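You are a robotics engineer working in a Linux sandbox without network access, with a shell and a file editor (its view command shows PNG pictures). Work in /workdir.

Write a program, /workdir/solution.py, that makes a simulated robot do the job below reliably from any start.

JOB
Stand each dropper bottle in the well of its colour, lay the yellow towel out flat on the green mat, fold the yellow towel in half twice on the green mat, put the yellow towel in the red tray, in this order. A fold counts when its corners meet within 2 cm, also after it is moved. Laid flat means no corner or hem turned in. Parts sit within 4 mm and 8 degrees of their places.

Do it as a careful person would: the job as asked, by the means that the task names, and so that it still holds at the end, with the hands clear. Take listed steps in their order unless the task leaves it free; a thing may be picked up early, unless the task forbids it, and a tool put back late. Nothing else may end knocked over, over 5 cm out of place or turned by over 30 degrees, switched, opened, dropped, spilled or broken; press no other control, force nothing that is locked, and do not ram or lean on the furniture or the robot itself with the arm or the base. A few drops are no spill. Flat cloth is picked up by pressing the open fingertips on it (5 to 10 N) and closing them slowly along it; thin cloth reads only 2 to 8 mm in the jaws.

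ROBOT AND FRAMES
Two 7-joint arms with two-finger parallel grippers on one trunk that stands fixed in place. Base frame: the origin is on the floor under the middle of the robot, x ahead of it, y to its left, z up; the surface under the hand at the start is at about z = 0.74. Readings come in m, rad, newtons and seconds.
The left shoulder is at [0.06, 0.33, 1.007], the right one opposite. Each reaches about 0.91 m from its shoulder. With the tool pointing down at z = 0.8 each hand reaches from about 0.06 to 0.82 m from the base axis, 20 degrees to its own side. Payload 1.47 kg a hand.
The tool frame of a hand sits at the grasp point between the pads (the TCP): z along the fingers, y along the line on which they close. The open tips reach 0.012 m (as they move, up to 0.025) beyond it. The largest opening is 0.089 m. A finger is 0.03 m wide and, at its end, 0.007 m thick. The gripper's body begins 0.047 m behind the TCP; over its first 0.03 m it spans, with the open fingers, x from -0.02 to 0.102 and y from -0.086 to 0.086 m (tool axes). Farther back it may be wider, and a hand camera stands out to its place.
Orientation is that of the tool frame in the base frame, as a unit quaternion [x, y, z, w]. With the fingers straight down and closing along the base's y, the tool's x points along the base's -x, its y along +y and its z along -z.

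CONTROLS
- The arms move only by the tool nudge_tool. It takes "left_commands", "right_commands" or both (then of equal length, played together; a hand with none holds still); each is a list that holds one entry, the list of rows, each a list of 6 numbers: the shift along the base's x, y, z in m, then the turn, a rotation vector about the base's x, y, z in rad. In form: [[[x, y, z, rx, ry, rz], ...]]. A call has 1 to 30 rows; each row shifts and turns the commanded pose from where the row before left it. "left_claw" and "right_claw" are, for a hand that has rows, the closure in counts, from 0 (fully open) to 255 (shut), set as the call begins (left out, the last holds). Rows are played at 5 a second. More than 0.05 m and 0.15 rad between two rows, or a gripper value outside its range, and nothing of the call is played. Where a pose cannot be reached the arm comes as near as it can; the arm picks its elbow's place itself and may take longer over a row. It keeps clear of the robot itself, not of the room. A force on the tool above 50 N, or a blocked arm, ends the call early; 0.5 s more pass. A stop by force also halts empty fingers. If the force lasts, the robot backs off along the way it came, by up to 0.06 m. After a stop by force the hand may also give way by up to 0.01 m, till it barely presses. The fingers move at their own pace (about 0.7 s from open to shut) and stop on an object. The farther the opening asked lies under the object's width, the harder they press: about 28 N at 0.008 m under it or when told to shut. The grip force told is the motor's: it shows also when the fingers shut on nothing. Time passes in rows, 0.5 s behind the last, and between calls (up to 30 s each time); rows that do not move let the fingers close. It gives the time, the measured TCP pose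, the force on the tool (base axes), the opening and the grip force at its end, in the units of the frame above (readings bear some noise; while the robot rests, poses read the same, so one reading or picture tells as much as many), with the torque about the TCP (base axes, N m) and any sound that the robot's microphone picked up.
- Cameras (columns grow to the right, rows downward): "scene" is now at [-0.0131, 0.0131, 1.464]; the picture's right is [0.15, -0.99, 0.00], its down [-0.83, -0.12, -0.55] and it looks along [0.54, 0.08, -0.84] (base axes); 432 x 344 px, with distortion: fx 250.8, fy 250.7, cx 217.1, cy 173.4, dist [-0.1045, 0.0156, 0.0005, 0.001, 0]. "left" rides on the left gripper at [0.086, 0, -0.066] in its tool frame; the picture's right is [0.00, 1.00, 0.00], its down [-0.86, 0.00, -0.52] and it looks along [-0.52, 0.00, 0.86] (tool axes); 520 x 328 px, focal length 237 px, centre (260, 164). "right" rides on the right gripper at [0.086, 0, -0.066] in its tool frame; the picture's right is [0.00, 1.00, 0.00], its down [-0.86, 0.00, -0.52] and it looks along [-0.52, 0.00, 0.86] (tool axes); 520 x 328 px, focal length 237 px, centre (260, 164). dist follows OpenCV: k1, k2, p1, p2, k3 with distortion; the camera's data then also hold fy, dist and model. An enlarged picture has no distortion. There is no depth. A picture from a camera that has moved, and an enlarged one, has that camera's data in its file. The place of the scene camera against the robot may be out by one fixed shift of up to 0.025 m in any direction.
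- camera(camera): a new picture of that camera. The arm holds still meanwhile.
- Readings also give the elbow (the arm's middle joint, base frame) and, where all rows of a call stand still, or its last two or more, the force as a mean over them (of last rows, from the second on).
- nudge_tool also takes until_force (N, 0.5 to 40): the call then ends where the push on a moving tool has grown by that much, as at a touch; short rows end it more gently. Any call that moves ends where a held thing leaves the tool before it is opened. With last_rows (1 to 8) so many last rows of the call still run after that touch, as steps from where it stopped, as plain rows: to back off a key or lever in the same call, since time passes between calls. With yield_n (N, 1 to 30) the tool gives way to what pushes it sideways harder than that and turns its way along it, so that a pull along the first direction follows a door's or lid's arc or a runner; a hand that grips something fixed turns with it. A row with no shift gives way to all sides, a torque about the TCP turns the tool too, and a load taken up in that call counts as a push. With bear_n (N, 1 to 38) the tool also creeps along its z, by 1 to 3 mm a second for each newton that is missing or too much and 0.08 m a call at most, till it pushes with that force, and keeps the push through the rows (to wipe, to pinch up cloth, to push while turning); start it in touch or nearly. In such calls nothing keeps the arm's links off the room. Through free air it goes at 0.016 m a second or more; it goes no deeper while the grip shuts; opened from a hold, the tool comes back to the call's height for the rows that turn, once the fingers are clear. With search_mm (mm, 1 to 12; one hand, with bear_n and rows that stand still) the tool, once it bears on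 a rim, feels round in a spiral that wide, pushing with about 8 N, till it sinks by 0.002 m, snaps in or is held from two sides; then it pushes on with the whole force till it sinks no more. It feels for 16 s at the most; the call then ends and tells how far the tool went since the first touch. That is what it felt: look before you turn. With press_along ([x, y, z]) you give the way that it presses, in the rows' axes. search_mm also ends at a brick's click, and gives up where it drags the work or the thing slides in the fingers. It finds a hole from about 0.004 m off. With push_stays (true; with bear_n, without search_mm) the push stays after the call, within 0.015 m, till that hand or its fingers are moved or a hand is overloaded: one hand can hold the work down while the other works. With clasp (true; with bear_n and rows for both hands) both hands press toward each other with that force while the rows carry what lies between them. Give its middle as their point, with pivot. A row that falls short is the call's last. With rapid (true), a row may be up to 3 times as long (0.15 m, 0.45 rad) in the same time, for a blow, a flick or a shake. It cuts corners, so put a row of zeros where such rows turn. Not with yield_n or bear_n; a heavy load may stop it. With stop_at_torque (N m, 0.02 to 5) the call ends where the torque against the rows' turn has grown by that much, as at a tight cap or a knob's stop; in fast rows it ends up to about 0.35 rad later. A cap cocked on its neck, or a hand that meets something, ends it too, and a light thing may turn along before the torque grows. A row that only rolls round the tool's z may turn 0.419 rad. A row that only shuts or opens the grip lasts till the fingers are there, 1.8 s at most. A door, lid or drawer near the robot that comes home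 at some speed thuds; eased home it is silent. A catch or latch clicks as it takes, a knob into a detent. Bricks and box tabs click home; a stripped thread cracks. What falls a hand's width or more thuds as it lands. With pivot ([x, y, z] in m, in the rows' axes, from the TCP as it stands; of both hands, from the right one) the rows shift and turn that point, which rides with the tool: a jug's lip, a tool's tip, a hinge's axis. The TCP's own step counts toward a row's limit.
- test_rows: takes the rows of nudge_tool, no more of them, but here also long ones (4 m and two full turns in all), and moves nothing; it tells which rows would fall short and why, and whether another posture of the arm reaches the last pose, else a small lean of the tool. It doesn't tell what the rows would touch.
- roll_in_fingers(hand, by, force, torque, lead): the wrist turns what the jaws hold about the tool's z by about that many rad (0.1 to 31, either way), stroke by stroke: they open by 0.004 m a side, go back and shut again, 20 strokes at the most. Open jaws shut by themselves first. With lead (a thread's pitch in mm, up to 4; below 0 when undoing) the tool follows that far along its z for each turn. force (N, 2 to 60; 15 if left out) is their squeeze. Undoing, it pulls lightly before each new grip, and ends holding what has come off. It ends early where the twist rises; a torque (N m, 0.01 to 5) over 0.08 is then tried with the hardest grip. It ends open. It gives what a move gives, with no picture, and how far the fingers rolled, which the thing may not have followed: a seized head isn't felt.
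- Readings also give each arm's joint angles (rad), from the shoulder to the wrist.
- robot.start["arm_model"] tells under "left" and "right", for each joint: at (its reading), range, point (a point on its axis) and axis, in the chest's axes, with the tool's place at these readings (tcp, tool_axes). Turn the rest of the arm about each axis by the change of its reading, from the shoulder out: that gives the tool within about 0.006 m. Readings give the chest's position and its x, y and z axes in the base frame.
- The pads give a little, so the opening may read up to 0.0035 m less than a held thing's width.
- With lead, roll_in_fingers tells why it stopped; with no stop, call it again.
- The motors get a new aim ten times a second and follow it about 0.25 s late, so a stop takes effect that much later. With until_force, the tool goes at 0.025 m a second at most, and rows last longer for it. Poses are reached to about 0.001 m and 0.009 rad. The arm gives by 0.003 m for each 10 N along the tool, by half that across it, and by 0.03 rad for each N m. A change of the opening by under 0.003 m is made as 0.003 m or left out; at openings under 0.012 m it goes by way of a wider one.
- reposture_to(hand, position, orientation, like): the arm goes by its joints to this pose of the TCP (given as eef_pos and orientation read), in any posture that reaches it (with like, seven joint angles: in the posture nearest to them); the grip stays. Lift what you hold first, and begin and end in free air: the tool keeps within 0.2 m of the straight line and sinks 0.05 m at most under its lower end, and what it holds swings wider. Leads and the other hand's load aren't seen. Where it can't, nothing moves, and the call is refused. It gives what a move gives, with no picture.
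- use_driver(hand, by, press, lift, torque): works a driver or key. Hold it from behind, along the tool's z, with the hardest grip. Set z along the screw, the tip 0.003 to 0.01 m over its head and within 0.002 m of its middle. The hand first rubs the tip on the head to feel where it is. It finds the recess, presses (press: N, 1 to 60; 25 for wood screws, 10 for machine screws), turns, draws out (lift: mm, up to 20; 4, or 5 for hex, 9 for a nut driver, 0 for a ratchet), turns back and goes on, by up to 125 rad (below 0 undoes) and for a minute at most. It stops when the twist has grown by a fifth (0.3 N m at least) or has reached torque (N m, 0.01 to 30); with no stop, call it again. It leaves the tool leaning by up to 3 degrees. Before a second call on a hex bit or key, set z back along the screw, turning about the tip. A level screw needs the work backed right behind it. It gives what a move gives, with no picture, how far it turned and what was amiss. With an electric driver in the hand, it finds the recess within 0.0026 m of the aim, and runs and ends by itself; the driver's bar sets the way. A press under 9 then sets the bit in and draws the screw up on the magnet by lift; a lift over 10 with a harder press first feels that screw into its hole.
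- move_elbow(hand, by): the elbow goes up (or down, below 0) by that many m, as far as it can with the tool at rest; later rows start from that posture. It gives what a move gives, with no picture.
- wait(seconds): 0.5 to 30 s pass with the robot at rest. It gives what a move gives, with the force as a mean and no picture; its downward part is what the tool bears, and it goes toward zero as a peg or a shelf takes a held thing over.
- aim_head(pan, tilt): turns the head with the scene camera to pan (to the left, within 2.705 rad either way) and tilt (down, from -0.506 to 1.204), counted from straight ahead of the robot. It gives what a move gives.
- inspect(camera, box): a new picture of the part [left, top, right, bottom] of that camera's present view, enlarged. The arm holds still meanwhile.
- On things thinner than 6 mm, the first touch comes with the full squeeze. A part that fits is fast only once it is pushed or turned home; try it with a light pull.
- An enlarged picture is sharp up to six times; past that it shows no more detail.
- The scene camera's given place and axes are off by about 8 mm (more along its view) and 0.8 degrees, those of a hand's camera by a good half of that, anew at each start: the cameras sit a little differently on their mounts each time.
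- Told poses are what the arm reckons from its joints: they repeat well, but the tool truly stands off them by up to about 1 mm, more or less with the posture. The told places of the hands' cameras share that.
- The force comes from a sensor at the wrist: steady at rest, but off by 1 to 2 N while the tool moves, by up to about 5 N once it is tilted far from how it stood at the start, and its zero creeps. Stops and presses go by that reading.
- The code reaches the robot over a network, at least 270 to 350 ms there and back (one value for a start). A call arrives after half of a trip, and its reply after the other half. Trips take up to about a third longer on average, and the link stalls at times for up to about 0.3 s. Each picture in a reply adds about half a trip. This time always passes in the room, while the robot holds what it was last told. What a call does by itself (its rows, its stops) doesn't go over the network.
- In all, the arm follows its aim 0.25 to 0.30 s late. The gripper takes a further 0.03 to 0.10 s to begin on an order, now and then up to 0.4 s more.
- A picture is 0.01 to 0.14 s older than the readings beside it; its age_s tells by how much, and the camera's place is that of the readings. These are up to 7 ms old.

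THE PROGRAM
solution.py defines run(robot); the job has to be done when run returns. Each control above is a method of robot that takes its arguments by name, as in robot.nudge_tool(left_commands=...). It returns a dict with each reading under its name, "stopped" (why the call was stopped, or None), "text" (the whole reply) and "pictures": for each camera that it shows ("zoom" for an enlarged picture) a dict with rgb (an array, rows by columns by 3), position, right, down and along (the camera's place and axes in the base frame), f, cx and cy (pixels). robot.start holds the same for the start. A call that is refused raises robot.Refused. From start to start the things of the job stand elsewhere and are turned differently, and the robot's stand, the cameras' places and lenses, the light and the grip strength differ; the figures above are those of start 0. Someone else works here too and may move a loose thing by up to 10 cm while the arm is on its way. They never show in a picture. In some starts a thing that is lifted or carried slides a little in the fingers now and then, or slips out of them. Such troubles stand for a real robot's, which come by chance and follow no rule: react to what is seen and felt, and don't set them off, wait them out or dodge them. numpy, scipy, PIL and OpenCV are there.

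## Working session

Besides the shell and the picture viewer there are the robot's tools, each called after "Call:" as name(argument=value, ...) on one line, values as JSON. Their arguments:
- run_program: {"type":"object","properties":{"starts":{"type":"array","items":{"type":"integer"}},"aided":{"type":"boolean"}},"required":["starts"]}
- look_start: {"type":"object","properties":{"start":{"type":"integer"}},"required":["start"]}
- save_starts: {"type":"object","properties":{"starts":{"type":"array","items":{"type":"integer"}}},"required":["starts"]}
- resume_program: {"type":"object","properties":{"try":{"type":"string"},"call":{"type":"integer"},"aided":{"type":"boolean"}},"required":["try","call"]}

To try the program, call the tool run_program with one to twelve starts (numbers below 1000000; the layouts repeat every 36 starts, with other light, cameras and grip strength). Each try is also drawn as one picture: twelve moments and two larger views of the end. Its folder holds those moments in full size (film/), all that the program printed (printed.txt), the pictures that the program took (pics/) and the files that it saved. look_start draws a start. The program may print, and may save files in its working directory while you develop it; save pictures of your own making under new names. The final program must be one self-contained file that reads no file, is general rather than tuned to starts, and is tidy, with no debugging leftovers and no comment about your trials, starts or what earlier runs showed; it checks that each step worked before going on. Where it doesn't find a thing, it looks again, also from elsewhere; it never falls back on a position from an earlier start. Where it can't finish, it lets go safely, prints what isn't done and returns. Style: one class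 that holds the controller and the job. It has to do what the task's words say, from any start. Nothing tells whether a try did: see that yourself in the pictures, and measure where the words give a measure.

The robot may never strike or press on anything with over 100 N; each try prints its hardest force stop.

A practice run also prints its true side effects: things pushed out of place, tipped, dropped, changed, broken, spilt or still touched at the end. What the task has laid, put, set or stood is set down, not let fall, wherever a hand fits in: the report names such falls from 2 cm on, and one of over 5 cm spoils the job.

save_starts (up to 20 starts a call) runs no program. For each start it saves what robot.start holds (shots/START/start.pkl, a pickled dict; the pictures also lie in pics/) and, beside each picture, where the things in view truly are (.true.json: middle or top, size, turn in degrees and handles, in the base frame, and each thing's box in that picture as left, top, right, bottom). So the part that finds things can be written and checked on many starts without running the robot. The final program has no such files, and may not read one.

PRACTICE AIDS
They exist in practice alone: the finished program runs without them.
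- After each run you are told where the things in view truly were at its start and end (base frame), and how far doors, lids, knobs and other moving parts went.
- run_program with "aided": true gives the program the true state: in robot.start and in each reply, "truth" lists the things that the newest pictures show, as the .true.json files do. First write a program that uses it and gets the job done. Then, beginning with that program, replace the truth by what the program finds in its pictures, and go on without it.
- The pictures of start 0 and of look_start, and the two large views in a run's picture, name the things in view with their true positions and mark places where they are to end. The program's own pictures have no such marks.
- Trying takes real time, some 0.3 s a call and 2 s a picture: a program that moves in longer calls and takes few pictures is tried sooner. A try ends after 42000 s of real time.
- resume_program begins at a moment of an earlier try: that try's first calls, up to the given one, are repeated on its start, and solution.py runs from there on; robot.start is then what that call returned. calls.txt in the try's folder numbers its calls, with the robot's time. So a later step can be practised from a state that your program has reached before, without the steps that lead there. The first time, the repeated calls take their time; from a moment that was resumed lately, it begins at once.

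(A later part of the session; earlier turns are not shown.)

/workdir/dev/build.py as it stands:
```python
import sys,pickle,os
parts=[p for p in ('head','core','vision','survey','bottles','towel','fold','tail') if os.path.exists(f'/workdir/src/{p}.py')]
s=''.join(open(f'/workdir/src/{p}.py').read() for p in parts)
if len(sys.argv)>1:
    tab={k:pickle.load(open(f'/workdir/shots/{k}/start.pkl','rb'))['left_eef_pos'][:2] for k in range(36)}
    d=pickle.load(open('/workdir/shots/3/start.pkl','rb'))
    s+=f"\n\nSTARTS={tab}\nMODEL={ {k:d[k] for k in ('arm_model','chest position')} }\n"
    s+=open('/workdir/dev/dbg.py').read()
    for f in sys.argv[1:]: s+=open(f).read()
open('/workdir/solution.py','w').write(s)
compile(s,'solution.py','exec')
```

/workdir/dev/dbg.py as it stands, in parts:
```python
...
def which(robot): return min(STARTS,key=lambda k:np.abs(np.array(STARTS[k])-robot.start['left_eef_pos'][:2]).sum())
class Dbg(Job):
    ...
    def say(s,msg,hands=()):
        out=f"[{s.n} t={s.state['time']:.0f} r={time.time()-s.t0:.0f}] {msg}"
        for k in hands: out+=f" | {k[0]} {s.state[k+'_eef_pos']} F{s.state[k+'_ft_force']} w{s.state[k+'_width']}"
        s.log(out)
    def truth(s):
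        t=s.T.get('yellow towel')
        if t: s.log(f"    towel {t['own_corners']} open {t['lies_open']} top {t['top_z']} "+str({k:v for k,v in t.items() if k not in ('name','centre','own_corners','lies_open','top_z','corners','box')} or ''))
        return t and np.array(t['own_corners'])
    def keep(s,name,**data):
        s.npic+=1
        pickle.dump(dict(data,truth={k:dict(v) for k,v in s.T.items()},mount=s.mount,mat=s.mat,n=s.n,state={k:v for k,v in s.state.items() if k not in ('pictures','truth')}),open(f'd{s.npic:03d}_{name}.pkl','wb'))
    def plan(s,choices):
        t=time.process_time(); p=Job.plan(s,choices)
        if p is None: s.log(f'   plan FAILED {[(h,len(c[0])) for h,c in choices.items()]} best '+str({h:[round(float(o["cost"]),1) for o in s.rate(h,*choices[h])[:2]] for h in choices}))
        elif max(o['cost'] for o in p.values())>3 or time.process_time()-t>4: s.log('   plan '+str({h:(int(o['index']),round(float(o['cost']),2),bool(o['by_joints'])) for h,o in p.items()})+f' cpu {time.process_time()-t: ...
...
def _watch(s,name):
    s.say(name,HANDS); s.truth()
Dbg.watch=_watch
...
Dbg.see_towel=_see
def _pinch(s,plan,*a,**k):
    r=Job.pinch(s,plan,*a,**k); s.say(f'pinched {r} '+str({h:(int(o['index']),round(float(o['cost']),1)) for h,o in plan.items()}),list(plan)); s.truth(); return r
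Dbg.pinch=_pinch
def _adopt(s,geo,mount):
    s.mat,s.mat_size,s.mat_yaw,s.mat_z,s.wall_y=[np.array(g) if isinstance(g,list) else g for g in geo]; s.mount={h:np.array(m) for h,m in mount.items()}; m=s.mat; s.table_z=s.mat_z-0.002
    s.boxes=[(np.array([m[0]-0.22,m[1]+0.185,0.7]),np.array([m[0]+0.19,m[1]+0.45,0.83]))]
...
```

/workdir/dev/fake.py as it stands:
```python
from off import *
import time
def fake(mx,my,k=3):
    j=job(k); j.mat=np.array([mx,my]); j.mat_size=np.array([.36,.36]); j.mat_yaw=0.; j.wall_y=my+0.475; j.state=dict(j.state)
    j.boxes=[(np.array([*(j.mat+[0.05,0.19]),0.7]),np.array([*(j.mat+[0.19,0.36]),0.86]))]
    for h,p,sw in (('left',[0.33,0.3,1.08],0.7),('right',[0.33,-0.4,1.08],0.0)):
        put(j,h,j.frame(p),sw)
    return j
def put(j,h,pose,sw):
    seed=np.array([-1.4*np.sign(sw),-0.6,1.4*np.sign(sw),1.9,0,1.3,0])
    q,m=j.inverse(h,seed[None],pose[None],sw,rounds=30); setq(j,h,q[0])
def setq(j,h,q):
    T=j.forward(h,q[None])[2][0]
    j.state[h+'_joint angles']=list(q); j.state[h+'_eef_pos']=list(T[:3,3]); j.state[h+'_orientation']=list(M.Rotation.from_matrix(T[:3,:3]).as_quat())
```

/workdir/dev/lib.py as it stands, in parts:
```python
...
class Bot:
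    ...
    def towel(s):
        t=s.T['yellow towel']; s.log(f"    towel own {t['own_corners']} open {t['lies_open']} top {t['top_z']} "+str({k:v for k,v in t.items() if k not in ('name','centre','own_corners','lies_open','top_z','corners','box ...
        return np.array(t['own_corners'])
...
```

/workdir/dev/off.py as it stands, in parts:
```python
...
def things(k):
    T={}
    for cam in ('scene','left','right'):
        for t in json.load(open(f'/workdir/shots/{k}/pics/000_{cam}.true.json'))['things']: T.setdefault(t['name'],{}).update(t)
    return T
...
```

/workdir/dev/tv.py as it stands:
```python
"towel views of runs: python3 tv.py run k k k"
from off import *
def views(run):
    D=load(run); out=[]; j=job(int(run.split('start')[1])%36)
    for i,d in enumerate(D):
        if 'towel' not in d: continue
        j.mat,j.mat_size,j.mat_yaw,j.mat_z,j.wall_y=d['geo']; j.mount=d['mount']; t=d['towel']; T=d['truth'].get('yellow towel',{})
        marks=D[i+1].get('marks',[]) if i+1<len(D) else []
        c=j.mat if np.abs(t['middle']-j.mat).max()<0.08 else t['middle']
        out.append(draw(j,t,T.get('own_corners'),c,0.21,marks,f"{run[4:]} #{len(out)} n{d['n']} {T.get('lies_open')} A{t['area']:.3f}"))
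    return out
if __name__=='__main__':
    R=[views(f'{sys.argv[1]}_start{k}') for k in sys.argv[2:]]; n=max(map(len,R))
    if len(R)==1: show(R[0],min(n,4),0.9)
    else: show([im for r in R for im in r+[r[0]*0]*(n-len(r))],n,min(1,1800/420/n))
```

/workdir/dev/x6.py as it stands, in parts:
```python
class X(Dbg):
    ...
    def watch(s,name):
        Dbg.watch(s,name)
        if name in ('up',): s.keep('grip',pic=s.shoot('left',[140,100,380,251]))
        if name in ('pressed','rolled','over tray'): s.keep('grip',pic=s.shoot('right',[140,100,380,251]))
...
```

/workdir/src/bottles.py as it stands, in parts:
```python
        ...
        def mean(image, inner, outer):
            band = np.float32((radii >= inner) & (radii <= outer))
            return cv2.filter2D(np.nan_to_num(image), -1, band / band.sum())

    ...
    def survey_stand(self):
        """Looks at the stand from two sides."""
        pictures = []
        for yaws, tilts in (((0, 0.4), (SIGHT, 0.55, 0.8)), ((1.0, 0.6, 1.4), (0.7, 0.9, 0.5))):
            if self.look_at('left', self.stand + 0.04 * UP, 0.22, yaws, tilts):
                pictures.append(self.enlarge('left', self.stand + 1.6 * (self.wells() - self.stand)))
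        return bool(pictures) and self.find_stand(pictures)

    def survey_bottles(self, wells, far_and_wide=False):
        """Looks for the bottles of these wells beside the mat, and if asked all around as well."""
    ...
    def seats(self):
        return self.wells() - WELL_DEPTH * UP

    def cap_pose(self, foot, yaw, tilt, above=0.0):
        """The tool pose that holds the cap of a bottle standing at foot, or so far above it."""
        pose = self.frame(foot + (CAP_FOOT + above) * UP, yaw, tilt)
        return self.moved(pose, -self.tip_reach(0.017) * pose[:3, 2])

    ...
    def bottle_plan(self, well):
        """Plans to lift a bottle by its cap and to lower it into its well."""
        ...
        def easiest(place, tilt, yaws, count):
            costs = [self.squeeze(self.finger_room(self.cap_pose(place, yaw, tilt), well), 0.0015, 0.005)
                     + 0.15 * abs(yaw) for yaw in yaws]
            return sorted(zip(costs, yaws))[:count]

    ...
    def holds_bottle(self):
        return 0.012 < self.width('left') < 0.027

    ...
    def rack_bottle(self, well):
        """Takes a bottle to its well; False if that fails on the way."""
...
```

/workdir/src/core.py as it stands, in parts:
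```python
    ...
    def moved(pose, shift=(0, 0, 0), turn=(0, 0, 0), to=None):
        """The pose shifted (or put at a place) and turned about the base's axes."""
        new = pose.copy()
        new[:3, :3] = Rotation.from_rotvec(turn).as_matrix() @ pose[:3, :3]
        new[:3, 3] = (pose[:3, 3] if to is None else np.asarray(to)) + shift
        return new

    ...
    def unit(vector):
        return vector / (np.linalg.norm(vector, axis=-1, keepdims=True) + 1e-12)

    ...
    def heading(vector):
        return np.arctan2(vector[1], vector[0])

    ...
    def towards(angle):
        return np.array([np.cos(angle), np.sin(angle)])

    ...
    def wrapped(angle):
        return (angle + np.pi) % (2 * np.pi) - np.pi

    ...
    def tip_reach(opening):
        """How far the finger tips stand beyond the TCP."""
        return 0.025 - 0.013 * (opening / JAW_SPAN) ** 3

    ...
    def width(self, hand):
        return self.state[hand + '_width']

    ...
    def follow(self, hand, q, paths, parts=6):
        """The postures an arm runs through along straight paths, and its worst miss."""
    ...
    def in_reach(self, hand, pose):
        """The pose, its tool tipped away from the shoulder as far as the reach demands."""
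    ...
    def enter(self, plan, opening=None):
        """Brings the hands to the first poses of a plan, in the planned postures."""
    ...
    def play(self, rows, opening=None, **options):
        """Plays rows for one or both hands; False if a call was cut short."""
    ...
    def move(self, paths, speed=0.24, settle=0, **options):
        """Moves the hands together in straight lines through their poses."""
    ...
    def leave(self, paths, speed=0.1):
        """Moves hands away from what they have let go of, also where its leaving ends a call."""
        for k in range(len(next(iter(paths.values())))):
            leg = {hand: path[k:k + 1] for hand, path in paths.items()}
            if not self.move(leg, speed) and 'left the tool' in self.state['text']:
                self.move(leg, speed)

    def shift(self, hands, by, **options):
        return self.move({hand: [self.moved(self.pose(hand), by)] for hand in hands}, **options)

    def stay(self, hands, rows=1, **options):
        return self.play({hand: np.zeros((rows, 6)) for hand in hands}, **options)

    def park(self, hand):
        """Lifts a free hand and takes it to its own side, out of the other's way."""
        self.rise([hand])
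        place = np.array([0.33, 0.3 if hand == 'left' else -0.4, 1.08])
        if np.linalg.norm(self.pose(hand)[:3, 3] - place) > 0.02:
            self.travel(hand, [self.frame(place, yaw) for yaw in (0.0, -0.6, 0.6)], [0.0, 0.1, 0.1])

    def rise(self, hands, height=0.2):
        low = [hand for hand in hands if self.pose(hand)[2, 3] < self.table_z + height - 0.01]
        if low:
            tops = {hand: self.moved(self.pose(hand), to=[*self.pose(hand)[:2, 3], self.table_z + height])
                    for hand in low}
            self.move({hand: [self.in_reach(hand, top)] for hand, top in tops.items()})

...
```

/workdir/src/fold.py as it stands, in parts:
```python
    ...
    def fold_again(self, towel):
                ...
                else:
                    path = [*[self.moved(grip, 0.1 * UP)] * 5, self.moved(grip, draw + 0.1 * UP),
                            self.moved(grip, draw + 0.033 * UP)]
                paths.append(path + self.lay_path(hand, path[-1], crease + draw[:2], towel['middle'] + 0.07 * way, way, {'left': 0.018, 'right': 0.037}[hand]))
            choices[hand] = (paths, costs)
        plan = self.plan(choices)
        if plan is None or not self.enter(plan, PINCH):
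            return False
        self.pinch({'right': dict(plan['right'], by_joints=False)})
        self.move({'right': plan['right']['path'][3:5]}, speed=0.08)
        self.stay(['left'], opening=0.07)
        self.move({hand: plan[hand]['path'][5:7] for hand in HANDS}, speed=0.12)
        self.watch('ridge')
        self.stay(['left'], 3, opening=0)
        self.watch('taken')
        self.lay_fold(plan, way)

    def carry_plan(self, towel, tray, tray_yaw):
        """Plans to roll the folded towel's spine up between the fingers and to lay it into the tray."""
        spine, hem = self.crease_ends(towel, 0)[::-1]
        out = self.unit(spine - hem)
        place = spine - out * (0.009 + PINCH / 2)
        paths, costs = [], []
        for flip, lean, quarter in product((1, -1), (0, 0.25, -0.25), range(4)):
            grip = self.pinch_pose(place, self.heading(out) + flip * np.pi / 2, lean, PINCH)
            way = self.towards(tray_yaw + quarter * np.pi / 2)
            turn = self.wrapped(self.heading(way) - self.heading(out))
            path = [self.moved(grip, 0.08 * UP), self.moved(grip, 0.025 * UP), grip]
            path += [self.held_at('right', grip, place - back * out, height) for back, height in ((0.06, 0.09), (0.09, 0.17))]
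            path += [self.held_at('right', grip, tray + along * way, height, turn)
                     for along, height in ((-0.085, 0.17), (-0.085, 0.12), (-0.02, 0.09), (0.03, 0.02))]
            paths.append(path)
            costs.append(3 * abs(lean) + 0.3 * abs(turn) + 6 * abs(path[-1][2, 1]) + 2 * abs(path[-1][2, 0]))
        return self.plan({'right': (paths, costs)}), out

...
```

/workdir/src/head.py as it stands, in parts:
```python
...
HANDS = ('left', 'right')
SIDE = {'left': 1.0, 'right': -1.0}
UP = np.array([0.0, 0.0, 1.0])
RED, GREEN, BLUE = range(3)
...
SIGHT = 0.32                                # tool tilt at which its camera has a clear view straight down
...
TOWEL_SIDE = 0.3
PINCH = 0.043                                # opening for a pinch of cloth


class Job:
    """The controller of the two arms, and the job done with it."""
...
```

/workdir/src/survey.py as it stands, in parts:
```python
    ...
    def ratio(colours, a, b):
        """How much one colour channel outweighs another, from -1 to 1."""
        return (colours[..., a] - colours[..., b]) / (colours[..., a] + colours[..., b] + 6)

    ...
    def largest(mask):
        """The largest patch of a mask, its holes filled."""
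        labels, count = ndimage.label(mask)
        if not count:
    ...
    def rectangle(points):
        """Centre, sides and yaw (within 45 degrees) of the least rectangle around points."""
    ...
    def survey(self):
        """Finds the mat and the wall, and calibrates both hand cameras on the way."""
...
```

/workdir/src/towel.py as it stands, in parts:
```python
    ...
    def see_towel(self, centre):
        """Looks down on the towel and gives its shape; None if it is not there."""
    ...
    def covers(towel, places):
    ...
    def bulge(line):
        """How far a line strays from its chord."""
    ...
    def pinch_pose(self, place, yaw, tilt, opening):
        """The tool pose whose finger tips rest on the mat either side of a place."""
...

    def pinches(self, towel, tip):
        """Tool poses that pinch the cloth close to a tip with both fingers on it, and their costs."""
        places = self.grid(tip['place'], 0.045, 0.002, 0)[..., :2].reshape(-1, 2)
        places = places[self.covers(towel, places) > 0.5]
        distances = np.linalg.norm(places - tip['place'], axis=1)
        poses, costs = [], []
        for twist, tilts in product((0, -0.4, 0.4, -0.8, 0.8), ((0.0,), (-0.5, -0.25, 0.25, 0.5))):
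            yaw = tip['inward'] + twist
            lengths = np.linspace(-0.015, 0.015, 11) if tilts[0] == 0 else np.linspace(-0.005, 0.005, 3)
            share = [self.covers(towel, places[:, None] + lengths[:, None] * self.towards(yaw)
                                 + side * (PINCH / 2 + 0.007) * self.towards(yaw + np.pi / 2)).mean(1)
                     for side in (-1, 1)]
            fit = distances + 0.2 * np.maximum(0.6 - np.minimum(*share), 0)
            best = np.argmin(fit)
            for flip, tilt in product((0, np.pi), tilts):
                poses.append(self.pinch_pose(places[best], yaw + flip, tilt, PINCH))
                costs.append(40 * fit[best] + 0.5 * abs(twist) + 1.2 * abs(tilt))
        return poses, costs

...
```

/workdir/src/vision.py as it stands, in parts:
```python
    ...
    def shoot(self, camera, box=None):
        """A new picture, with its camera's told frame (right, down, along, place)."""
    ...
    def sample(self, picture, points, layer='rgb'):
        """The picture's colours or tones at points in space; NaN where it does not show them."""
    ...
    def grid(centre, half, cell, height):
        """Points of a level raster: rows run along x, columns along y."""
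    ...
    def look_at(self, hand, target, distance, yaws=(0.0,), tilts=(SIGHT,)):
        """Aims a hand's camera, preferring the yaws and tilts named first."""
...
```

```bash
cd /workdir; python3 - <<'E'
s=open('src/towel.py').read()
a=s.index('    def pinches(')
s=s[:a]+'''    def pinches(self, towel, tip, best_swing):
        """Tool poses that pinch the cloth close to a tip with both fingers on it, and their costs."""
        offsets, pad = np.linspace(-0.02, 0.02, 21), np.linspace(-0.015, 0.015, 11)
        options = []
        for swing in (-1, 0, 1):
            closing = tip['inward'] + swing * min(tip['angle'], 1.7) / 2
            along, across = self.towards(closing), self.towards(closing + np.pi / 2)
            places = tip['place'] + PINCH_INSET * along + offsets[:, None] * across
            cover = np.min([self.covers(towel, places[:, None] + pad[:, None] * across + side * (PINCH / 2 + 0.004) * along).mean(1)
                            for side in (-1, 1)], 0)
            best = np.argmax(np.minimum(cover, 0.9) - 8 * np.abs(offsets))
            for flip, tilt in product((1, -1), (0, -0.25, 0.25, -0.5, 0.5)):
                options.append((self.pinch_pose(places[best], closing + flip * np.pi / 2, tilt, PINCH),
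                                6 * max(0.7 - cover[best], 0) + 1.5 * (swing != best_swing) + 1.5 * abs(tilt)))
        return options

    def load(self, hand, free):
        """The upward force on the finger tips, and how far off their middle it acts along the tool's y."""
        pose, force = self.pose(hand), self.force(hand) - free[hand + '_ft_force']
        torque = np.subtract(self.state[hand + '_ft_torque'], free[hand + '_ft_torque'])
        torque -= np.cross(self.tip_reach(self.width(hand)) * pose[:3, 2], force)
        return force[2], torque @ np.cross(pose[:3, 1], UP) / max(force[2], 1.0)

    def press(self, hands, force):
        """Presses the open finger tips down from just above, rolling the hands till both fingers bear."""
        free, rolls = self.state, dict.fromkeys(hands, 0.0)
        self.stay(hands, 9, bear_n=force, press_along=[0, 0, -1])
        for _ in range(6):
            rows, ready = {hand: np.zeros((3, 6)) for hand in hands}, True
            for hand in hands:
                load, offset = self.load(hand, free)
                self.watch_load(hand, load, offset)
                if load < 0.6 * force:
                    ready = False
                elif abs(offset) > 0.33 * self.width(hand):
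                    grow = 1.6 if rolls[hand] * offset > 0 else 0.5
                    rolls[hand] = np.sign(offset) * min(grow * abs(rolls[hand]) or 0.02, 0.06)
                    rows[hand][0, 3:] = rolls[hand] * np.cross(self.pose(hand)[:3, 1], UP)
                    ready = False
            if ready or not self.play(rows, bear_n=force, press_along=[0, 0, -1]):
                break

    def pinch(self, grips, tries=2):
        """Presses the open finger tips on the cloth and shuts them; True if all hands hold it."""
        for attempt in range(tries):
            opening = PINCH + 0.014 * attempt
            if not self.move({hand: [self.moved(grip, 0.022 * UP)] for hand, grip in grips.items()},
                             speed=0.15, settle=2, opening=opening):
                return False
            self.press(grips, 10)
            for opening in (opening / 2, 0):
                self.stay(grips, 2, opening=opening, bear_n=10, press_along=[0, 0, -1])
            self.watch_pinch(grips)
            grips = {hand: grip for hand, grip in grips.items() if self.width(hand) < 0.0015}
            if not grips:
                return True
            self.shift(grips, 0.03 * UP)
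        return False

    def holds_cloth(self, hands):
        return all(self.width(hand) > 0.0008 for hand in hands)

    def work_finger(self, outs, openings, force):
        """Changes the opening under pressure while the finger away from each hand's out stays put."""
        for opening in openings:
            rows = {}
            for hand, out in outs.items():
                closing = self.unit(self.pose(hand)[:2, 1])
                rows[hand] = [[*(closing * np.sign(closing @ out) * (opening - self.width(hand)) / 2), 0, 0, 0, 0]]
            self.play(rows, opening=opening, bear_n=force, press_along=[0, 0, -1])

    def let_go(self, outs):
        """Sets the pinched cloth down, draws the pinch out flat towards outs and lifts the fingers off."""
        self.stay(outs, 4, bear_n=4, press_along=[0, 0, -1])
        self.work_finger(outs, (0.016, 0.028, 0.04, PINCH + 0.004), 4)
        self.play({hand: [[*(0.004 * out), 0, 0, 0, 0]] * 3 for hand, out in outs.items()}, bear_n=3, press_along=[0, 0, -1])
        self.leave({hand: [self.moved(self.pose(hand), 0.05 * UP)] for hand in outs})
        self.rise(outs, 0.14)

    def give_up(self, hands):
        """Lowers whatever cloth the hands still hold, lets go of it and clears them away."""
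        holding = [hand for hand in hands if 0.0008 < self.width(hand) < 0.02]
        if holding:
            self.move({hand: [self.held_at(hand, self.pose(hand), self.pose(hand)[:2, 3], 0.04)] for hand in holding}, speed=0.15)
        self.stay(hands, 2, opening=PINCH)
        self.leave({hand: [self.moved(self.pose(hand), 0.03 * UP)] for hand in hands})
        self.rise(hands)

    def held_at(self, hand, grip, place, height, turn=0.0):
        """The pose that takes the finger tips of a grip to a place, turned about the upright."""
        pose = self.moved(grip, turn=turn * UP, to=[*place, self.mat_z + height + 0.025])
        for _ in range(2):
            pose = self.in_reach(hand, pose)
            lowest = 0.025 * pose[:3, 2] - [0, 0, 0.015 * abs(pose[2, 0])]
            pose[:3, 3] = np.array([*place, self.mat_z + height]) - lowest
        return pose

    def trail(self, towel, tip):
        """Lifts the towel by one tip and draws it out across the mat."""
        way, lane = np.array([0, -1.0]), self.mat - [0.03, 0]
        ideal = self.wrapped(self.heading(-way) - tip['inward'])
        paths, costs = [], []
        for (grip, cost), turn in product(self.pinches(towel, tip, 0), (ideal, ideal / 2, 0.0)):
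            paths.append([self.moved(grip, 0.09 * UP), grip, self.held_at('right', grip, grip[:2, 3], 0.2),
                          self.held_at('right', grip, lane - 0.13 * way, 0.34, turn / 2),
                          self.held_at('right', grip, lane + 0.06 * way, 0.07, turn),
                          self.held_at('right', grip, lane + 0.13 * way, 0.008, turn)])
            costs.append(cost + 0.5 * abs(turn - ideal))
        plan = self.plan({'right': (paths, costs)})
        if plan is None:
            return False
        path = plan['right']['path']
        if (self.enter(plan, PINCH) and self.pinch({'right': path[1]}) and self.move({'right': path[2:4]}, settle=2)
                and self.holds_cloth(plan) and self.move({'right': path[4:]})):
            self.let_go({'right': way})
        else:
            self.give_up(plan)
        return True

    def spread_plan(self, towel, pair):
        """Plans to lift two tips (left hand's first), stretch them and lay the towel down."""
        span = pair[0]['place'] - pair[1]['place']
        way = np.sign((towel['middle'] - pair[0]['place']) @ [span[1], -span[0]])
        start = np.clip(0.86 - self.mat[0] if way > 0 else self.mat[0] - 0.28, 0.1, 0.24)
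        narrow, wide = np.clip(np.linalg.norm(span) / 2 - 0.015, 0.075, 0.17), TOWEL_SIDE / 2 - 0.013
        choices = {}
        for hand, tip in zip(HANDS, pair):
            side = SIDE[hand]
            turn = self.wrapped(self.heading([way, -side]) - tip['inward'])
            grips, costs = zip(*self.pinches(towel, tip, way * side))
            choices[hand] = ([[self.moved(grip, 0.07 * UP), grip, self.held_at(hand, grip, grip[:2, 3], 0.1)] + [
                self.held_at(hand, grip, self.mat + [along * way, side * aside], height, turn)
                for along, aside, height in ((start - 0.04, narrow, 0.29), (start, wide, 0.28), (start - 0.05, wide, 0.23),
                                             (0.02, wide, 0.09), (-0.088, wide, 0.022), (-0.078, wide, 0.004))]
                              for grip in grips], costs)
        return self.plan(choices), way

    def spread(self, plan, way):
        """Carries out a spread_plan; gives how far apart the hands got, or None if the cloth got away."""
        paths = {hand: plan[hand]['path'] for hand in HANDS}
        if (self.enter(plan, PINCH) and self.pinch({hand: paths[hand][1] for hand in HANDS})
                and self.move({hand: paths[hand][2:3] for hand in HANDS}, speed=0.15) and self.holds_cloth(HANDS)
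                and self.move({hand: paths[hand][3:4] for hand in HANDS}, speed=0.2, settle=2)):
            self.move({hand: [self.moved(self.pose(hand), [0, self.mat[1] + limit - self.pose(hand)[1, 3], 0])]
                       for hand, limit in zip(HANDS, (0.19, -0.21))}, speed=0.025, until_force=3)
            self.watch('taut')
            tips = {hand: (self.pose(hand) @ [0, 0, 0.02, 1])[1] for hand in HANDS}
            apart, wide = tips['left'] - tips['right'] - 0.006, TOWEL_SIDE / 2 - 0.013
            asides = {'left': min(apart / 2, wide + 0.005) - wide}
            asides['right'] = asides['left'] + 2 * wide - apart
            back = 0.1 * (way < 0 and self.in_tray(paths['right'][-2][:2, 3] + [0, asides['right']], -0.045))
            if self.holds_cloth(HANDS) and self.move(
                    {hand: [self.moved(pose, [-back * (k > 1), asides[hand], 0]) for k, pose in enumerate(paths[hand][4:])]
                     for hand in HANDS}, speed=0.15):
                self.watch('laid')
                self.let_go(dict.fromkeys(HANDS, np.array([-way, 0])))
                return apart
        self.give_up(HANDS)
        return None

    def pairs(self, towel, used):
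        """Pairs of tips, the likeliest to be neighbouring corners first; those just used come late."""
        line, rated = towel['outline'], []
        for a, b in combinations(self.tips(towel), 2):
            apart = np.linalg.norm(a['place'] - b['place'])
            arcs = (line[a['index']:b['index'] + 1], np.r_[line[b['index']:], line[:a['index'] + 1]])
            crooked = min(self.bulge(arc) for arc in arcs)
            score = (0.15 + a['rating']) * (0.15 + b['rating']) * (0.5 + 0.5 / (1 + (crooked / 0.03) ** 2))
            score *= np.interp(apart, [0.07, 0.09, 0.27, 0.31, 0.33], [0, 0.5, 1, 1, 0.25])
            for places in used:
                if all(np.linalg.norm(places - tip['place'], axis=1).min() < 0.05 for tip in (a, b)):
                    score *= 0.25
            if score > 0:
                rated.append((score, a, b))
        return sorted(rated, key=lambda entry: -entry[0])

    def open_out(self, towel, used):
        """One go at opening the towel out; gives the places of the tips that it has been held by."""
        for _, a, b in self.pairs(towel, used)[:4]:
            plans = [(plan, way) for plan, way in (self.spread_plan(towel, pair) for pair in ((a, b), (b, a))) if plan]
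            if plans:
                plan, way = min(plans, key=lambda entry: sum(option['cost'] for option in entry[0].values()))
                self.watch_pair(a, b, way)
                if self.spread(plan, way) is None:
                    return used + [np.array([a['place'], b['place']])]
                return [np.array([self.pose(hand)[:2, 3] + [-0.03 * way, 0.013 * SIDE[hand]] for hand in HANDS])]
        for tip in sorted(self.tips(towel), key=lambda tip: -tip['rating']):
            self.watch_pair(tip, tip, 0)
            if self.trail(towel, tip):
                break
        return []

    # --------------------------------------------------------------- the tray

    def find_tray(self):
        """Finds the red tray with the right hand's camera."""
        centres = [] if self.tray is None else [self.tray]
        for centre in centres + list(self.mat + np.array([(0.2, -0.3), (-0.05, -0.4), (0.3, -0.05)])):
            if not self.look_at('right', [*centre, self.table_z], 0.4, (0, -0.4, 0.4), (SIGHT, 0.55, 0.8, 1.0)):
                continue
            picture, points = self.shoot('right'), self.grid(centre, 0.35, 0.002, self.table_z + TRAY_HEIGHT)
            colours = self.sample(picture, points)
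            red = (self.ratio(colours, RED, GREEN) > 0.27) & (np.abs(self.ratio(colours, GREEN, BLUE)) < 0.25)
            red = self.largest(ndimage.binary_opening(red, iterations=1))
            if red.any():
                middle, sides, yaw = self.rectangle(points[red])
                if np.abs(sides - TRAY_SIDE).max() < 0.035:
                    self.tray, self.tray_yaw = middle, yaw
                    return True
        return False

    def in_tray(self, points, margin=0.0):
        axes = np.array([self.towards(self.tray_yaw), self.towards(self.tray_yaw + np.pi / 2)])
        return (np.abs((points[..., :2] - self.tray) @ axes.T) < TRAY_SIDE / 2 - margin).all(-1)
'''
open('src/towel.py','w').write(s)
s=open('src/head.py').read()
s=s.replace("PINCH = 0.043                                # opening for a pinch of cloth\n","""PINCH = 0.05                                 # opening for a pinch of cloth
PINCH_INSET = 0.039                          # of a pinch's middle from the hem
CREASE_PINCH = 0.043
TRAY_SIDE = 0.216
TRAY_HEIGHT = 0.028
""")
open('src/head.py','w').write(s)
s=open('src/fold.py').read()
s=s[:s.index('    def carry_plan')].rstrip()+'\n'
s=s.replace('PINCH','CREASE_PINCH')
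open('src/fold.py','w').write(s)
s=open('dev/dbg.py').read()
a=s.index('def _pinch'); b=s.index('def _adopt')
s=s[:a]+'''Dbg.loads=''
def _wl(s,hand,load,off): s.loads+=f' {hand[0]}{load:.0f}/{off*1000:.0f}'
Dbg.watch_load=_wl
def _wp(s,grips): s.say('pinch'+s.loads+' => '+str({h[0]:s.width(h) for h in grips})); s.loads=''
Dbg.watch_pinch=_wp
def _wpair(s,a,b,way):
    C=np.array(s.T['yellow towel']['own_corners'])[:,:2] if 'yellow towel' in s.T else np.zeros((4,2)); nm=lambda t:('abcd'[np.linalg.norm(C-t['place'],axis=1).argmin()],round(1000*float(np.linalg.norm(C-t['place'],axis=1).min())))
    s.say(f"pair {nm(a)} {nm(b)} apart {np.linalg.norm(a['place']-b['place']):.3f} way {way}"); s.keep('marks',marks=[a['place'],b['place']])
Dbg.watch_pair=_wpair
'''+s[b:]
s=s.replace("        s.npic+=1\n","        s.npic+=1\n        for k,v in data.items():\n            if isinstance(v,dict) and 'tones' in v: data[k]={a:b for a,b in v.items() if a!='tones'}\n            if isinstance(v,dict) and 'picture' in v: data[k]=dict(v,picture={a:b for a,b in v['picture'].items() if a!='tones'})\n")
s=s.replace("    s.say(name,HANDS); s.truth()","    s.say(name+''.join(f\" | {k[0]} {np.round(s.state[k+'_eef_pos'],3).tolist()} F{s.state[k+'_ft_force']} w{s.state[k+'_width']}\" for k in HANDS))")
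open('dev/dbg.py','w').write(s)
E
cat > dev/x8.py <<'E'
import os
NAMES='white black brown pink purple blue teal green yellow orange red'.split()
class X(Dbg):
    def tips(s,towel):
        T=Job.tips(s,towel)
        if s.oracle:
            C=np.array(s.T['yellow towel']['own_corners'])[:,:2]
            for t in T: t['rating']=0.7+0.3*t['rating'] if np.linalg.norm(C-t['place'],axis=1).min()<0.014 else 0.1*t['rating']
        return T
    def enlarge(s,hand,points):
        p=Job.enlarge(s,hand,points)
        if hand=='left': s.keep('zoom',pic=p,stand=s.stand)
        return p
    def tb(s,w): t=s.T[NAMES[w]+' dropper bottle']; return np.array(t['centre']),t['tilt']
    def aim_at_bottle(s,w):
        f=Job.aim_at_bottle(s,w); s.say(f"aim {NAMES[w]} "+('NONE' if f is None else f"err {np.round((f-s.tb(w)[0])[:2]*1000,1)}")+f" coarse {np.round((s.feet[w]-s.tb(w)[0])[:2]*1000,1)} tilt {np.arccos(-s.pose('left')[2,2]):.2f}"); return f
    def aim_at_well(s,w,foot,reach):
        old=s.stand; f=Job.aim_at_well(s,w,foot,reach)
        s.say(f"  well shift {np.round((s.stand-old)[:2]*1000,1)} "+('NONE' if f is None else f"foot-exp {np.round((f-foot)[:2]*1000,1)} foot-true {np.round((f+0.0385*UP-s.tb(w)[0])*1000,1)} tilt {s.tb(w)[1]} w {s.width('left')}")); return f
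    def sink(s,d,v):
        z=s.pose('left')[2,3]; r=Job.sink(s,d,v)
        if r: s.say(f"  touch after {(z-s.pose('left')[2,3])*1000:.1f}/{d*1000:.0f} F{s.state['left_ft_force']}")
        return r
    def bottles(s):
        s.stand=np.array([*(s.mat+[0.12,0.275]),s.table_z]); s.stand_yaw=0.
        s.say(f'stand {s.survey_stand()} {s.stand} {s.stand_yaw}')
        s.survey_bottles(list(range(11))); s.say(f'found {len(s.feet)}')
        s.boxes=[(np.array([s.mat[0]-0.22,s.mat[1]+0.15,0.7]),np.array([s.mat[0]+0.19,s.wall_y,0.8]))]
        for w in range(11):
            for k in range(2):
                if w in s.feet and s.rack_bottle(w): s.say(f'racked {NAMES[w]} {np.round((s.tb(w)[0]-s.seats()[w])*1000,1)} tilt {s.tb(w)[1]}'); break
                s.say(f'FAILED {NAMES[w]} {s.T[NAMES[w]+" dropper bottle"]}',['left']); s.keep('fail',pic=s.shoot('left'))
                if s.holds_bottle(): return
                s.rise(['left']); s.survey_bottles([k for k in range(11) if k not in s.racked])
        s.look_at('left',s.stand+0.06*UP,0.25,(1.0,0.6),(0.7,0.9)); s.keep('end',pic=s.shoot('left'))
    def go(s):
        k=which(s.robot); s.oracle=k in ORACLE
        s.say(f'survey {s.survey()} {s.mat}')
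        if k in BOTTLES: return s.bottles()
        s.boxes=[(np.array([s.mat[0]-0.22,s.mat[1]+0.2,0.7]),np.array([s.mat[0]+0.19,s.wall_y,0.83]))]
        s.park('left'); s.say(f"tray {s.find_tray()} {s.tray} {s.tray_yaw} {s.T['red tray'].get('top')} {s.T['red tray']['yaw']}")
        c=s.mat+[-0.08,-0.27]; used=[]
        for i in range(7):
            t=s.see_towel(c)
            if t is None: break
            s.shift(['right'],[0,-0.13,0]); s.keep('stereo',pic=s.enlarge('right',[[*t['outline'].min(0)-0.01,s.mat_z],[*t['outline'].max(0)+0.01,s.mat_z],[t['outline'][:,0].min(),t['outline'][:,1].max(),s.mat_z],[t['outline'][:,0].max(),t['outline'][:,1].min(),s.mat_z]]))
            if i==6 or s.T['yellow towel']['lies_open']>=0.985 or time.time()-s.t0>2700: break
            s.park('right'); used=s.open_out(t,used); c=s.mat-[0.02,0.03]
ORACLE=(2,4,7,10,12); BOTTLES=(5,8,18,23)
E
python3 dev/build.py dev/x8.py; cd dev; python3 - <<'E'
from off import *
for k in range(36):
    T=things(k); print(k,T['green mat']['top'][:2],end='; ')
E
```

```text
0 [0.46, 0.075]; 1 [0.61, 0.025]; 2 [0.61, 0.025]; 3 [0.51, 0.025]; 4 [0.66, 0.125]; 5 [0.41, 0.025]; 6 [0.61, 0.125]; 7 [0.66, 0.075]; 8 [0.61, 0.025]; 9 [0.51, 0.025]; 10 [0.51, 0.025]; 11 [0.56, 0.075]; 12 [0.51, 0.025]; 13 [0.66, 0.075]; 14 [0.41, 0.025]; 15 [0.51, 0.025]; 16 [0.61, 0.075]; 17 [0.66, 0.025]; 18 [0.71, 0.025]; 19 [0.61, 0.075]; 20 [0.61, 0.075]; 21 [0.61, 0.025]; 22 [0.61, 0.075]; 23 [0.66, 0.025]; 24 [0.51, 0.125]; 25 [0.61, 0.025]; 26 [0.61, 0.025]; 27 [0.56, 0.075]; 28 [0.61, 0.025]; 29 [0.61, 0.025]; 30 [0.56, 0.025]; 31 [0.61, 0.025]; 32 [0.51, 0.025]; 33 [0.66, 0.025]; 34 [0.56, 0.075]; 35 [0.61, 0.025]; 
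```

```bash
cd /workdir/dev; cat > t.py <<'E'
from fake import *
from tv import *
np.set_printoptions(precision=3,suppress=True)
for k in (3,5,11,18):
    for i,d in enumerate([d for d in load(f'008_start{k}') if 'towel' in d][:6]):
        if i not in (0,2,5): continue
        j=fake(*d['geo'][0]); t=d['towel']; t0=time.time(); P=j.pairs(t,[]); out=[]
        for sc,a,b in P[:2]:
            R=[j.spread_plan(t,p) for p in ((a,b),(b,a))]
            out.append((round(sc,2),round(np.linalg.norm(a['place']-b['place']),2),[(w,p and [(int(o['index']),round(o['cost'],1)) for o in p.values()]) for p,w in R]))
        print(k,i,j.mat,str(out).replace('np.float64',''),round(time.time()-t0))
for k in (5,18,23,8):
    T=things(k); m=T['green mat']['top']; j=fake(*m[:2]); j.boxes=[(np.array([m[0]-0.22,m[1]+0.15,0.7]),np.array([m[0]+0.19,j.wall_y,0.8]))]
    j.stand=np.array([m[0]+.12,m[1]+.275,.74]); j.stand_yaw=0.
    N='white black brown pink purple blue teal green yellow orange red'.split()
    j.feet={i:np.array([*T[n+' dropper bottle']['centre'][:2],.74]) for i,n in enumerate(N) if n+' dropper bottle' in T}; out=[]; t0=time.time()
    for w in list(j.feet):
        p=j.bottle_plan(w)
        if p:
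            o=p['left']; out.append((int(o['index'])//14,round(float(o['cost']),1),int(o['by_joints']))); q,_=j.follow('left',o['posture'][None],o['path'][None]); setq(j,'left',q[0,-4])
        else: out.append(None)
        j.racked.append(w); del j.feet[w]
    print(k,m,out,round(time.time()-t0))
E
python3 t.py
```

```text
3 0 [0.51  0.025] [((0.16), (0.14), [((1.0), [(8, (0.9)), (25, (0.3))]), ((-1.0), None)]), ((0.15), (0.11), [((1.0), None), ((-1.0), None)])] 7
3 2 [0.51  0.025] [((0.47), (0.28), [((1.0), [(4, (2.7)), (4, (1.4))]), ((-1.0), [(20, (0.1)), (1, (0.6))])]), ((0.4), (0.27), [((1.0), [(17, (4.0)), (6, (0.7))]), ((-1.0), [(25, (0.5)), (1, (0.8))])])] 8
3 5 [0.51  0.025] [((0.13), (0.2), [((1.0), [(15, (1.8)), (6, (0.5))]), ((-1.0), None)]), ((0.11), (0.31), [((1.0), [(5, (0.9)), (25, (0.4))]), ((-1.0), [(1, (1.7)), (20, (0.5))])])] 3
5 0 [0.41  0.025] [((0.23), (0.19), [((1.0), [(28, (4.0)), (21, (5.2))]), ((-1.0), [(13, (3.5)), (13, (2.8))])]), ((0.23), (0.21), [((1.0), None), ((-1.0), None)])] 7
5 2 [0.41  0.025] [((0.29), (0.17), [((1.0), None), ((-1.0), [(21, (1.2)), (1, (0.9))])]), ((0.19), (0.25), [((-1.0), None), ((1.0), [(5, (1.3)), (25, (0.6))])])] 6
5 5 [0.41  0.025] [((0.7), (0.27), [((1.0), [(25, (1.8)), (25, (0.6))]), ((-1.0), None)]), ((0.68), (0.27), [((1.0), [(5, (0.3)), (25, (0.6))]), ((-1.0), None)])] 5
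11 0 [0.56  0.074] [((0.1), (0.18), [((1.0), [(19, (3.0)), (8, (1.9))]), ((-1.0), [(21, (1.2)), (1, (1.8))])]), ((0.08), (0.2), [((1.0), None), ((-1.0), [(21, (1.2)), (1, (1.1))])])] 6
11 2 [0.56  0.074] [((0.56), (0.28), [((-1.0), None), ((1.0), [(26, (0.5)), (0, (0.1))])]), ((0.34), (0.26), [((1.0), [(5, (0.1)), (25, (0.2))]), ((-1.0), None)])] 4
11 5 [0.56  0.074] [((0.15), (0.25), [((1.0), [(5, (0.1)), (1, (2.0))]), ((-1.0), None)]), ((0.13), (0.14), [((1.0), None), ((-1.0), [(1, (5.0)), (21, (0.5))])])] 4
18 0 [0.711 0.025] [((0.3), (0.21), [((1.0), None), ((-1.0), None)]), ((0.27), (0.1), [((-1.0), None), ((1.0), [(8, (0.8)), (23, (1.1))])])] 4
18 2 [0.711 0.025] [((0.26), (0.1), [((1.0), None), ((-1.0), None)]), ((0.15), (0.13), [((1.0), None), ((-1.0), None)])] 5
18 5 [0.711 0.025] [((0.83), (0.26), [((1.0), None), ((-1.0), None)]), ((0.59), (0.25), [((1.0), [(19, (3.5)), (3, (2.5))]), ((-1.0), None)])] 3
5 [0.41, 0.025, 0.742] [(0, 1.3, 1), (0, 0.1, 0), (0, 1.0, 0), (0, 0.1, 0), (0, 0.3, 0), (2, 2.6, 0), (0, 0.5, 1), (0, 0.4, 0), (0, 1.0, 0), None, (2, 2.2, 1)] 4
18 [0.71, 0.025, 0.742] [(1, 0.9, 1), (1, 0.5, 0), (2, 1.0, 0), (2, 0.8, 0), (2, 0.9, 0), (2, 1.0, 0), (2, 1.1, 0), (2, 1.4, 0), (2, 1.2, 1), (2, 1.0, 0), (2, 1.0, 0)] 4
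23 [0.66, 0.025, 0.742] [(0, 0.4, 1), (0, 0.3, 0), (0, 0.4, 0), (1, 0.6, 0), (1, 0.6, 0), (1, 0.7, 0), (1, 0.8, 1), (2, 0.9, 0), (2, 0.9, 0), (2, 0.9, 0), (2, 1.0, 0)] 4
8 [0.61, 0.025, 0.742] [(0, 0.4, 1), (0, 0.5, 0), (0, 0.1, 0), (0, 0.2, 0), (0, 0.3, 0), (0, 0.3, 0), (0, 0.5, 0), (1, 0.6, 0), (1, 0.8, 0), (1, 0.9, 0), (1, 0.8, 1)] 4
```

```bash
cd /workdir; python3 - <<'E'
s=open('src/bottles.py').read()
a=s.index("        paths, costs = [], []\n        for tilt in (0.0, 0.25, 0.5)"); b=s.index("    def aim_at_bottle")
s=s[:a]+'''        for tilts, spacing, count in (((0.0, 0.25, 0.5), 30, 7), ((-0.45, -0.2, 0.12, 0.38, 0.6), 20, 18)):
            paths, costs = [], []
            for tilt in tilts:
                for (pick_cost, pick), (drop_cost, drop) in product(
                        easiest(foot, tilt, np.radians(np.arange(-180, 180, spacing)), count),
                        easiest(seat, tilt, np.radians([0, 40, -40, 80, -80]), count // 3)):
                    paths.append([self.cap_pose(foot, pick, tilt, height - 0.04), self.cap_pose(foot, pick, tilt),
                                  self.cap_pose(foot, pick, tilt, height),
                                  self.cap_pose(seat, drop, tilt, height - seat[2] + self.table_z),
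                                  self.cap_pose(seat, drop, tilt)])
                    costs.append(pick_cost + drop_cost + 1.5 * abs(tilt))
            plan = self.plan({'left': (paths, costs)})
            if plan:
                return plan
        return None

'''+s[b:]
open('src/bottles.py','w').write(s)
E
cd dev; cat > t2.py <<'E'
from fake import *
from multiprocessing import Pool
def f(k):
    T=things(k); m=T['green mat']['top']; j=fake(*m[:2]); j.boxes=[(np.array([m[0]-0.22,m[1]+0.15,0.7]),np.array([m[0]+0.19,j.wall_y,0.8]))]
    j.stand=np.array([m[0]+.12,m[1]+.275,.74]); j.stand_yaw=0.
    N='white black brown pink purple blue teal green yellow orange red'.split()
    j.feet={i:np.array([*T[n+' dropper bottle']['centre'][:2],.74]) for i,n in enumerate(N) if n+' dropper bottle' in T}; out=[]; t0=time.time()
    for w in list(j.feet):
        p=j.bottle_plan(w)
        if p:
            o=p['left']; q,_=j.follow('left',o['posture'][None],o['path'][None]); setq(j,'left',q[0,-4])
            if o['cost']>3: out.append((w,j.feet[w][:2].tolist(),round(float(o['cost']),1),round(float(np.arccos(-o['path'][0][2,2])),2)))
        else: out.append((w,j.feet[w][:2].tolist(),None))
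        j.racked.append(w); del j.feet[w]
    return k,m[:2],len(j.racked),out,round(time.time()-t0)
print(os.cpu_count())
for r in Pool(4).imap(f,range(36)):
    if r[3]: print(r)
E
OMP_NUM_THREADS=1 python3 t2.py
```

```text
2
```

```bash
cd /workdir
python3 dev/build.py dev/x8.py
```

```text
(no output)
```

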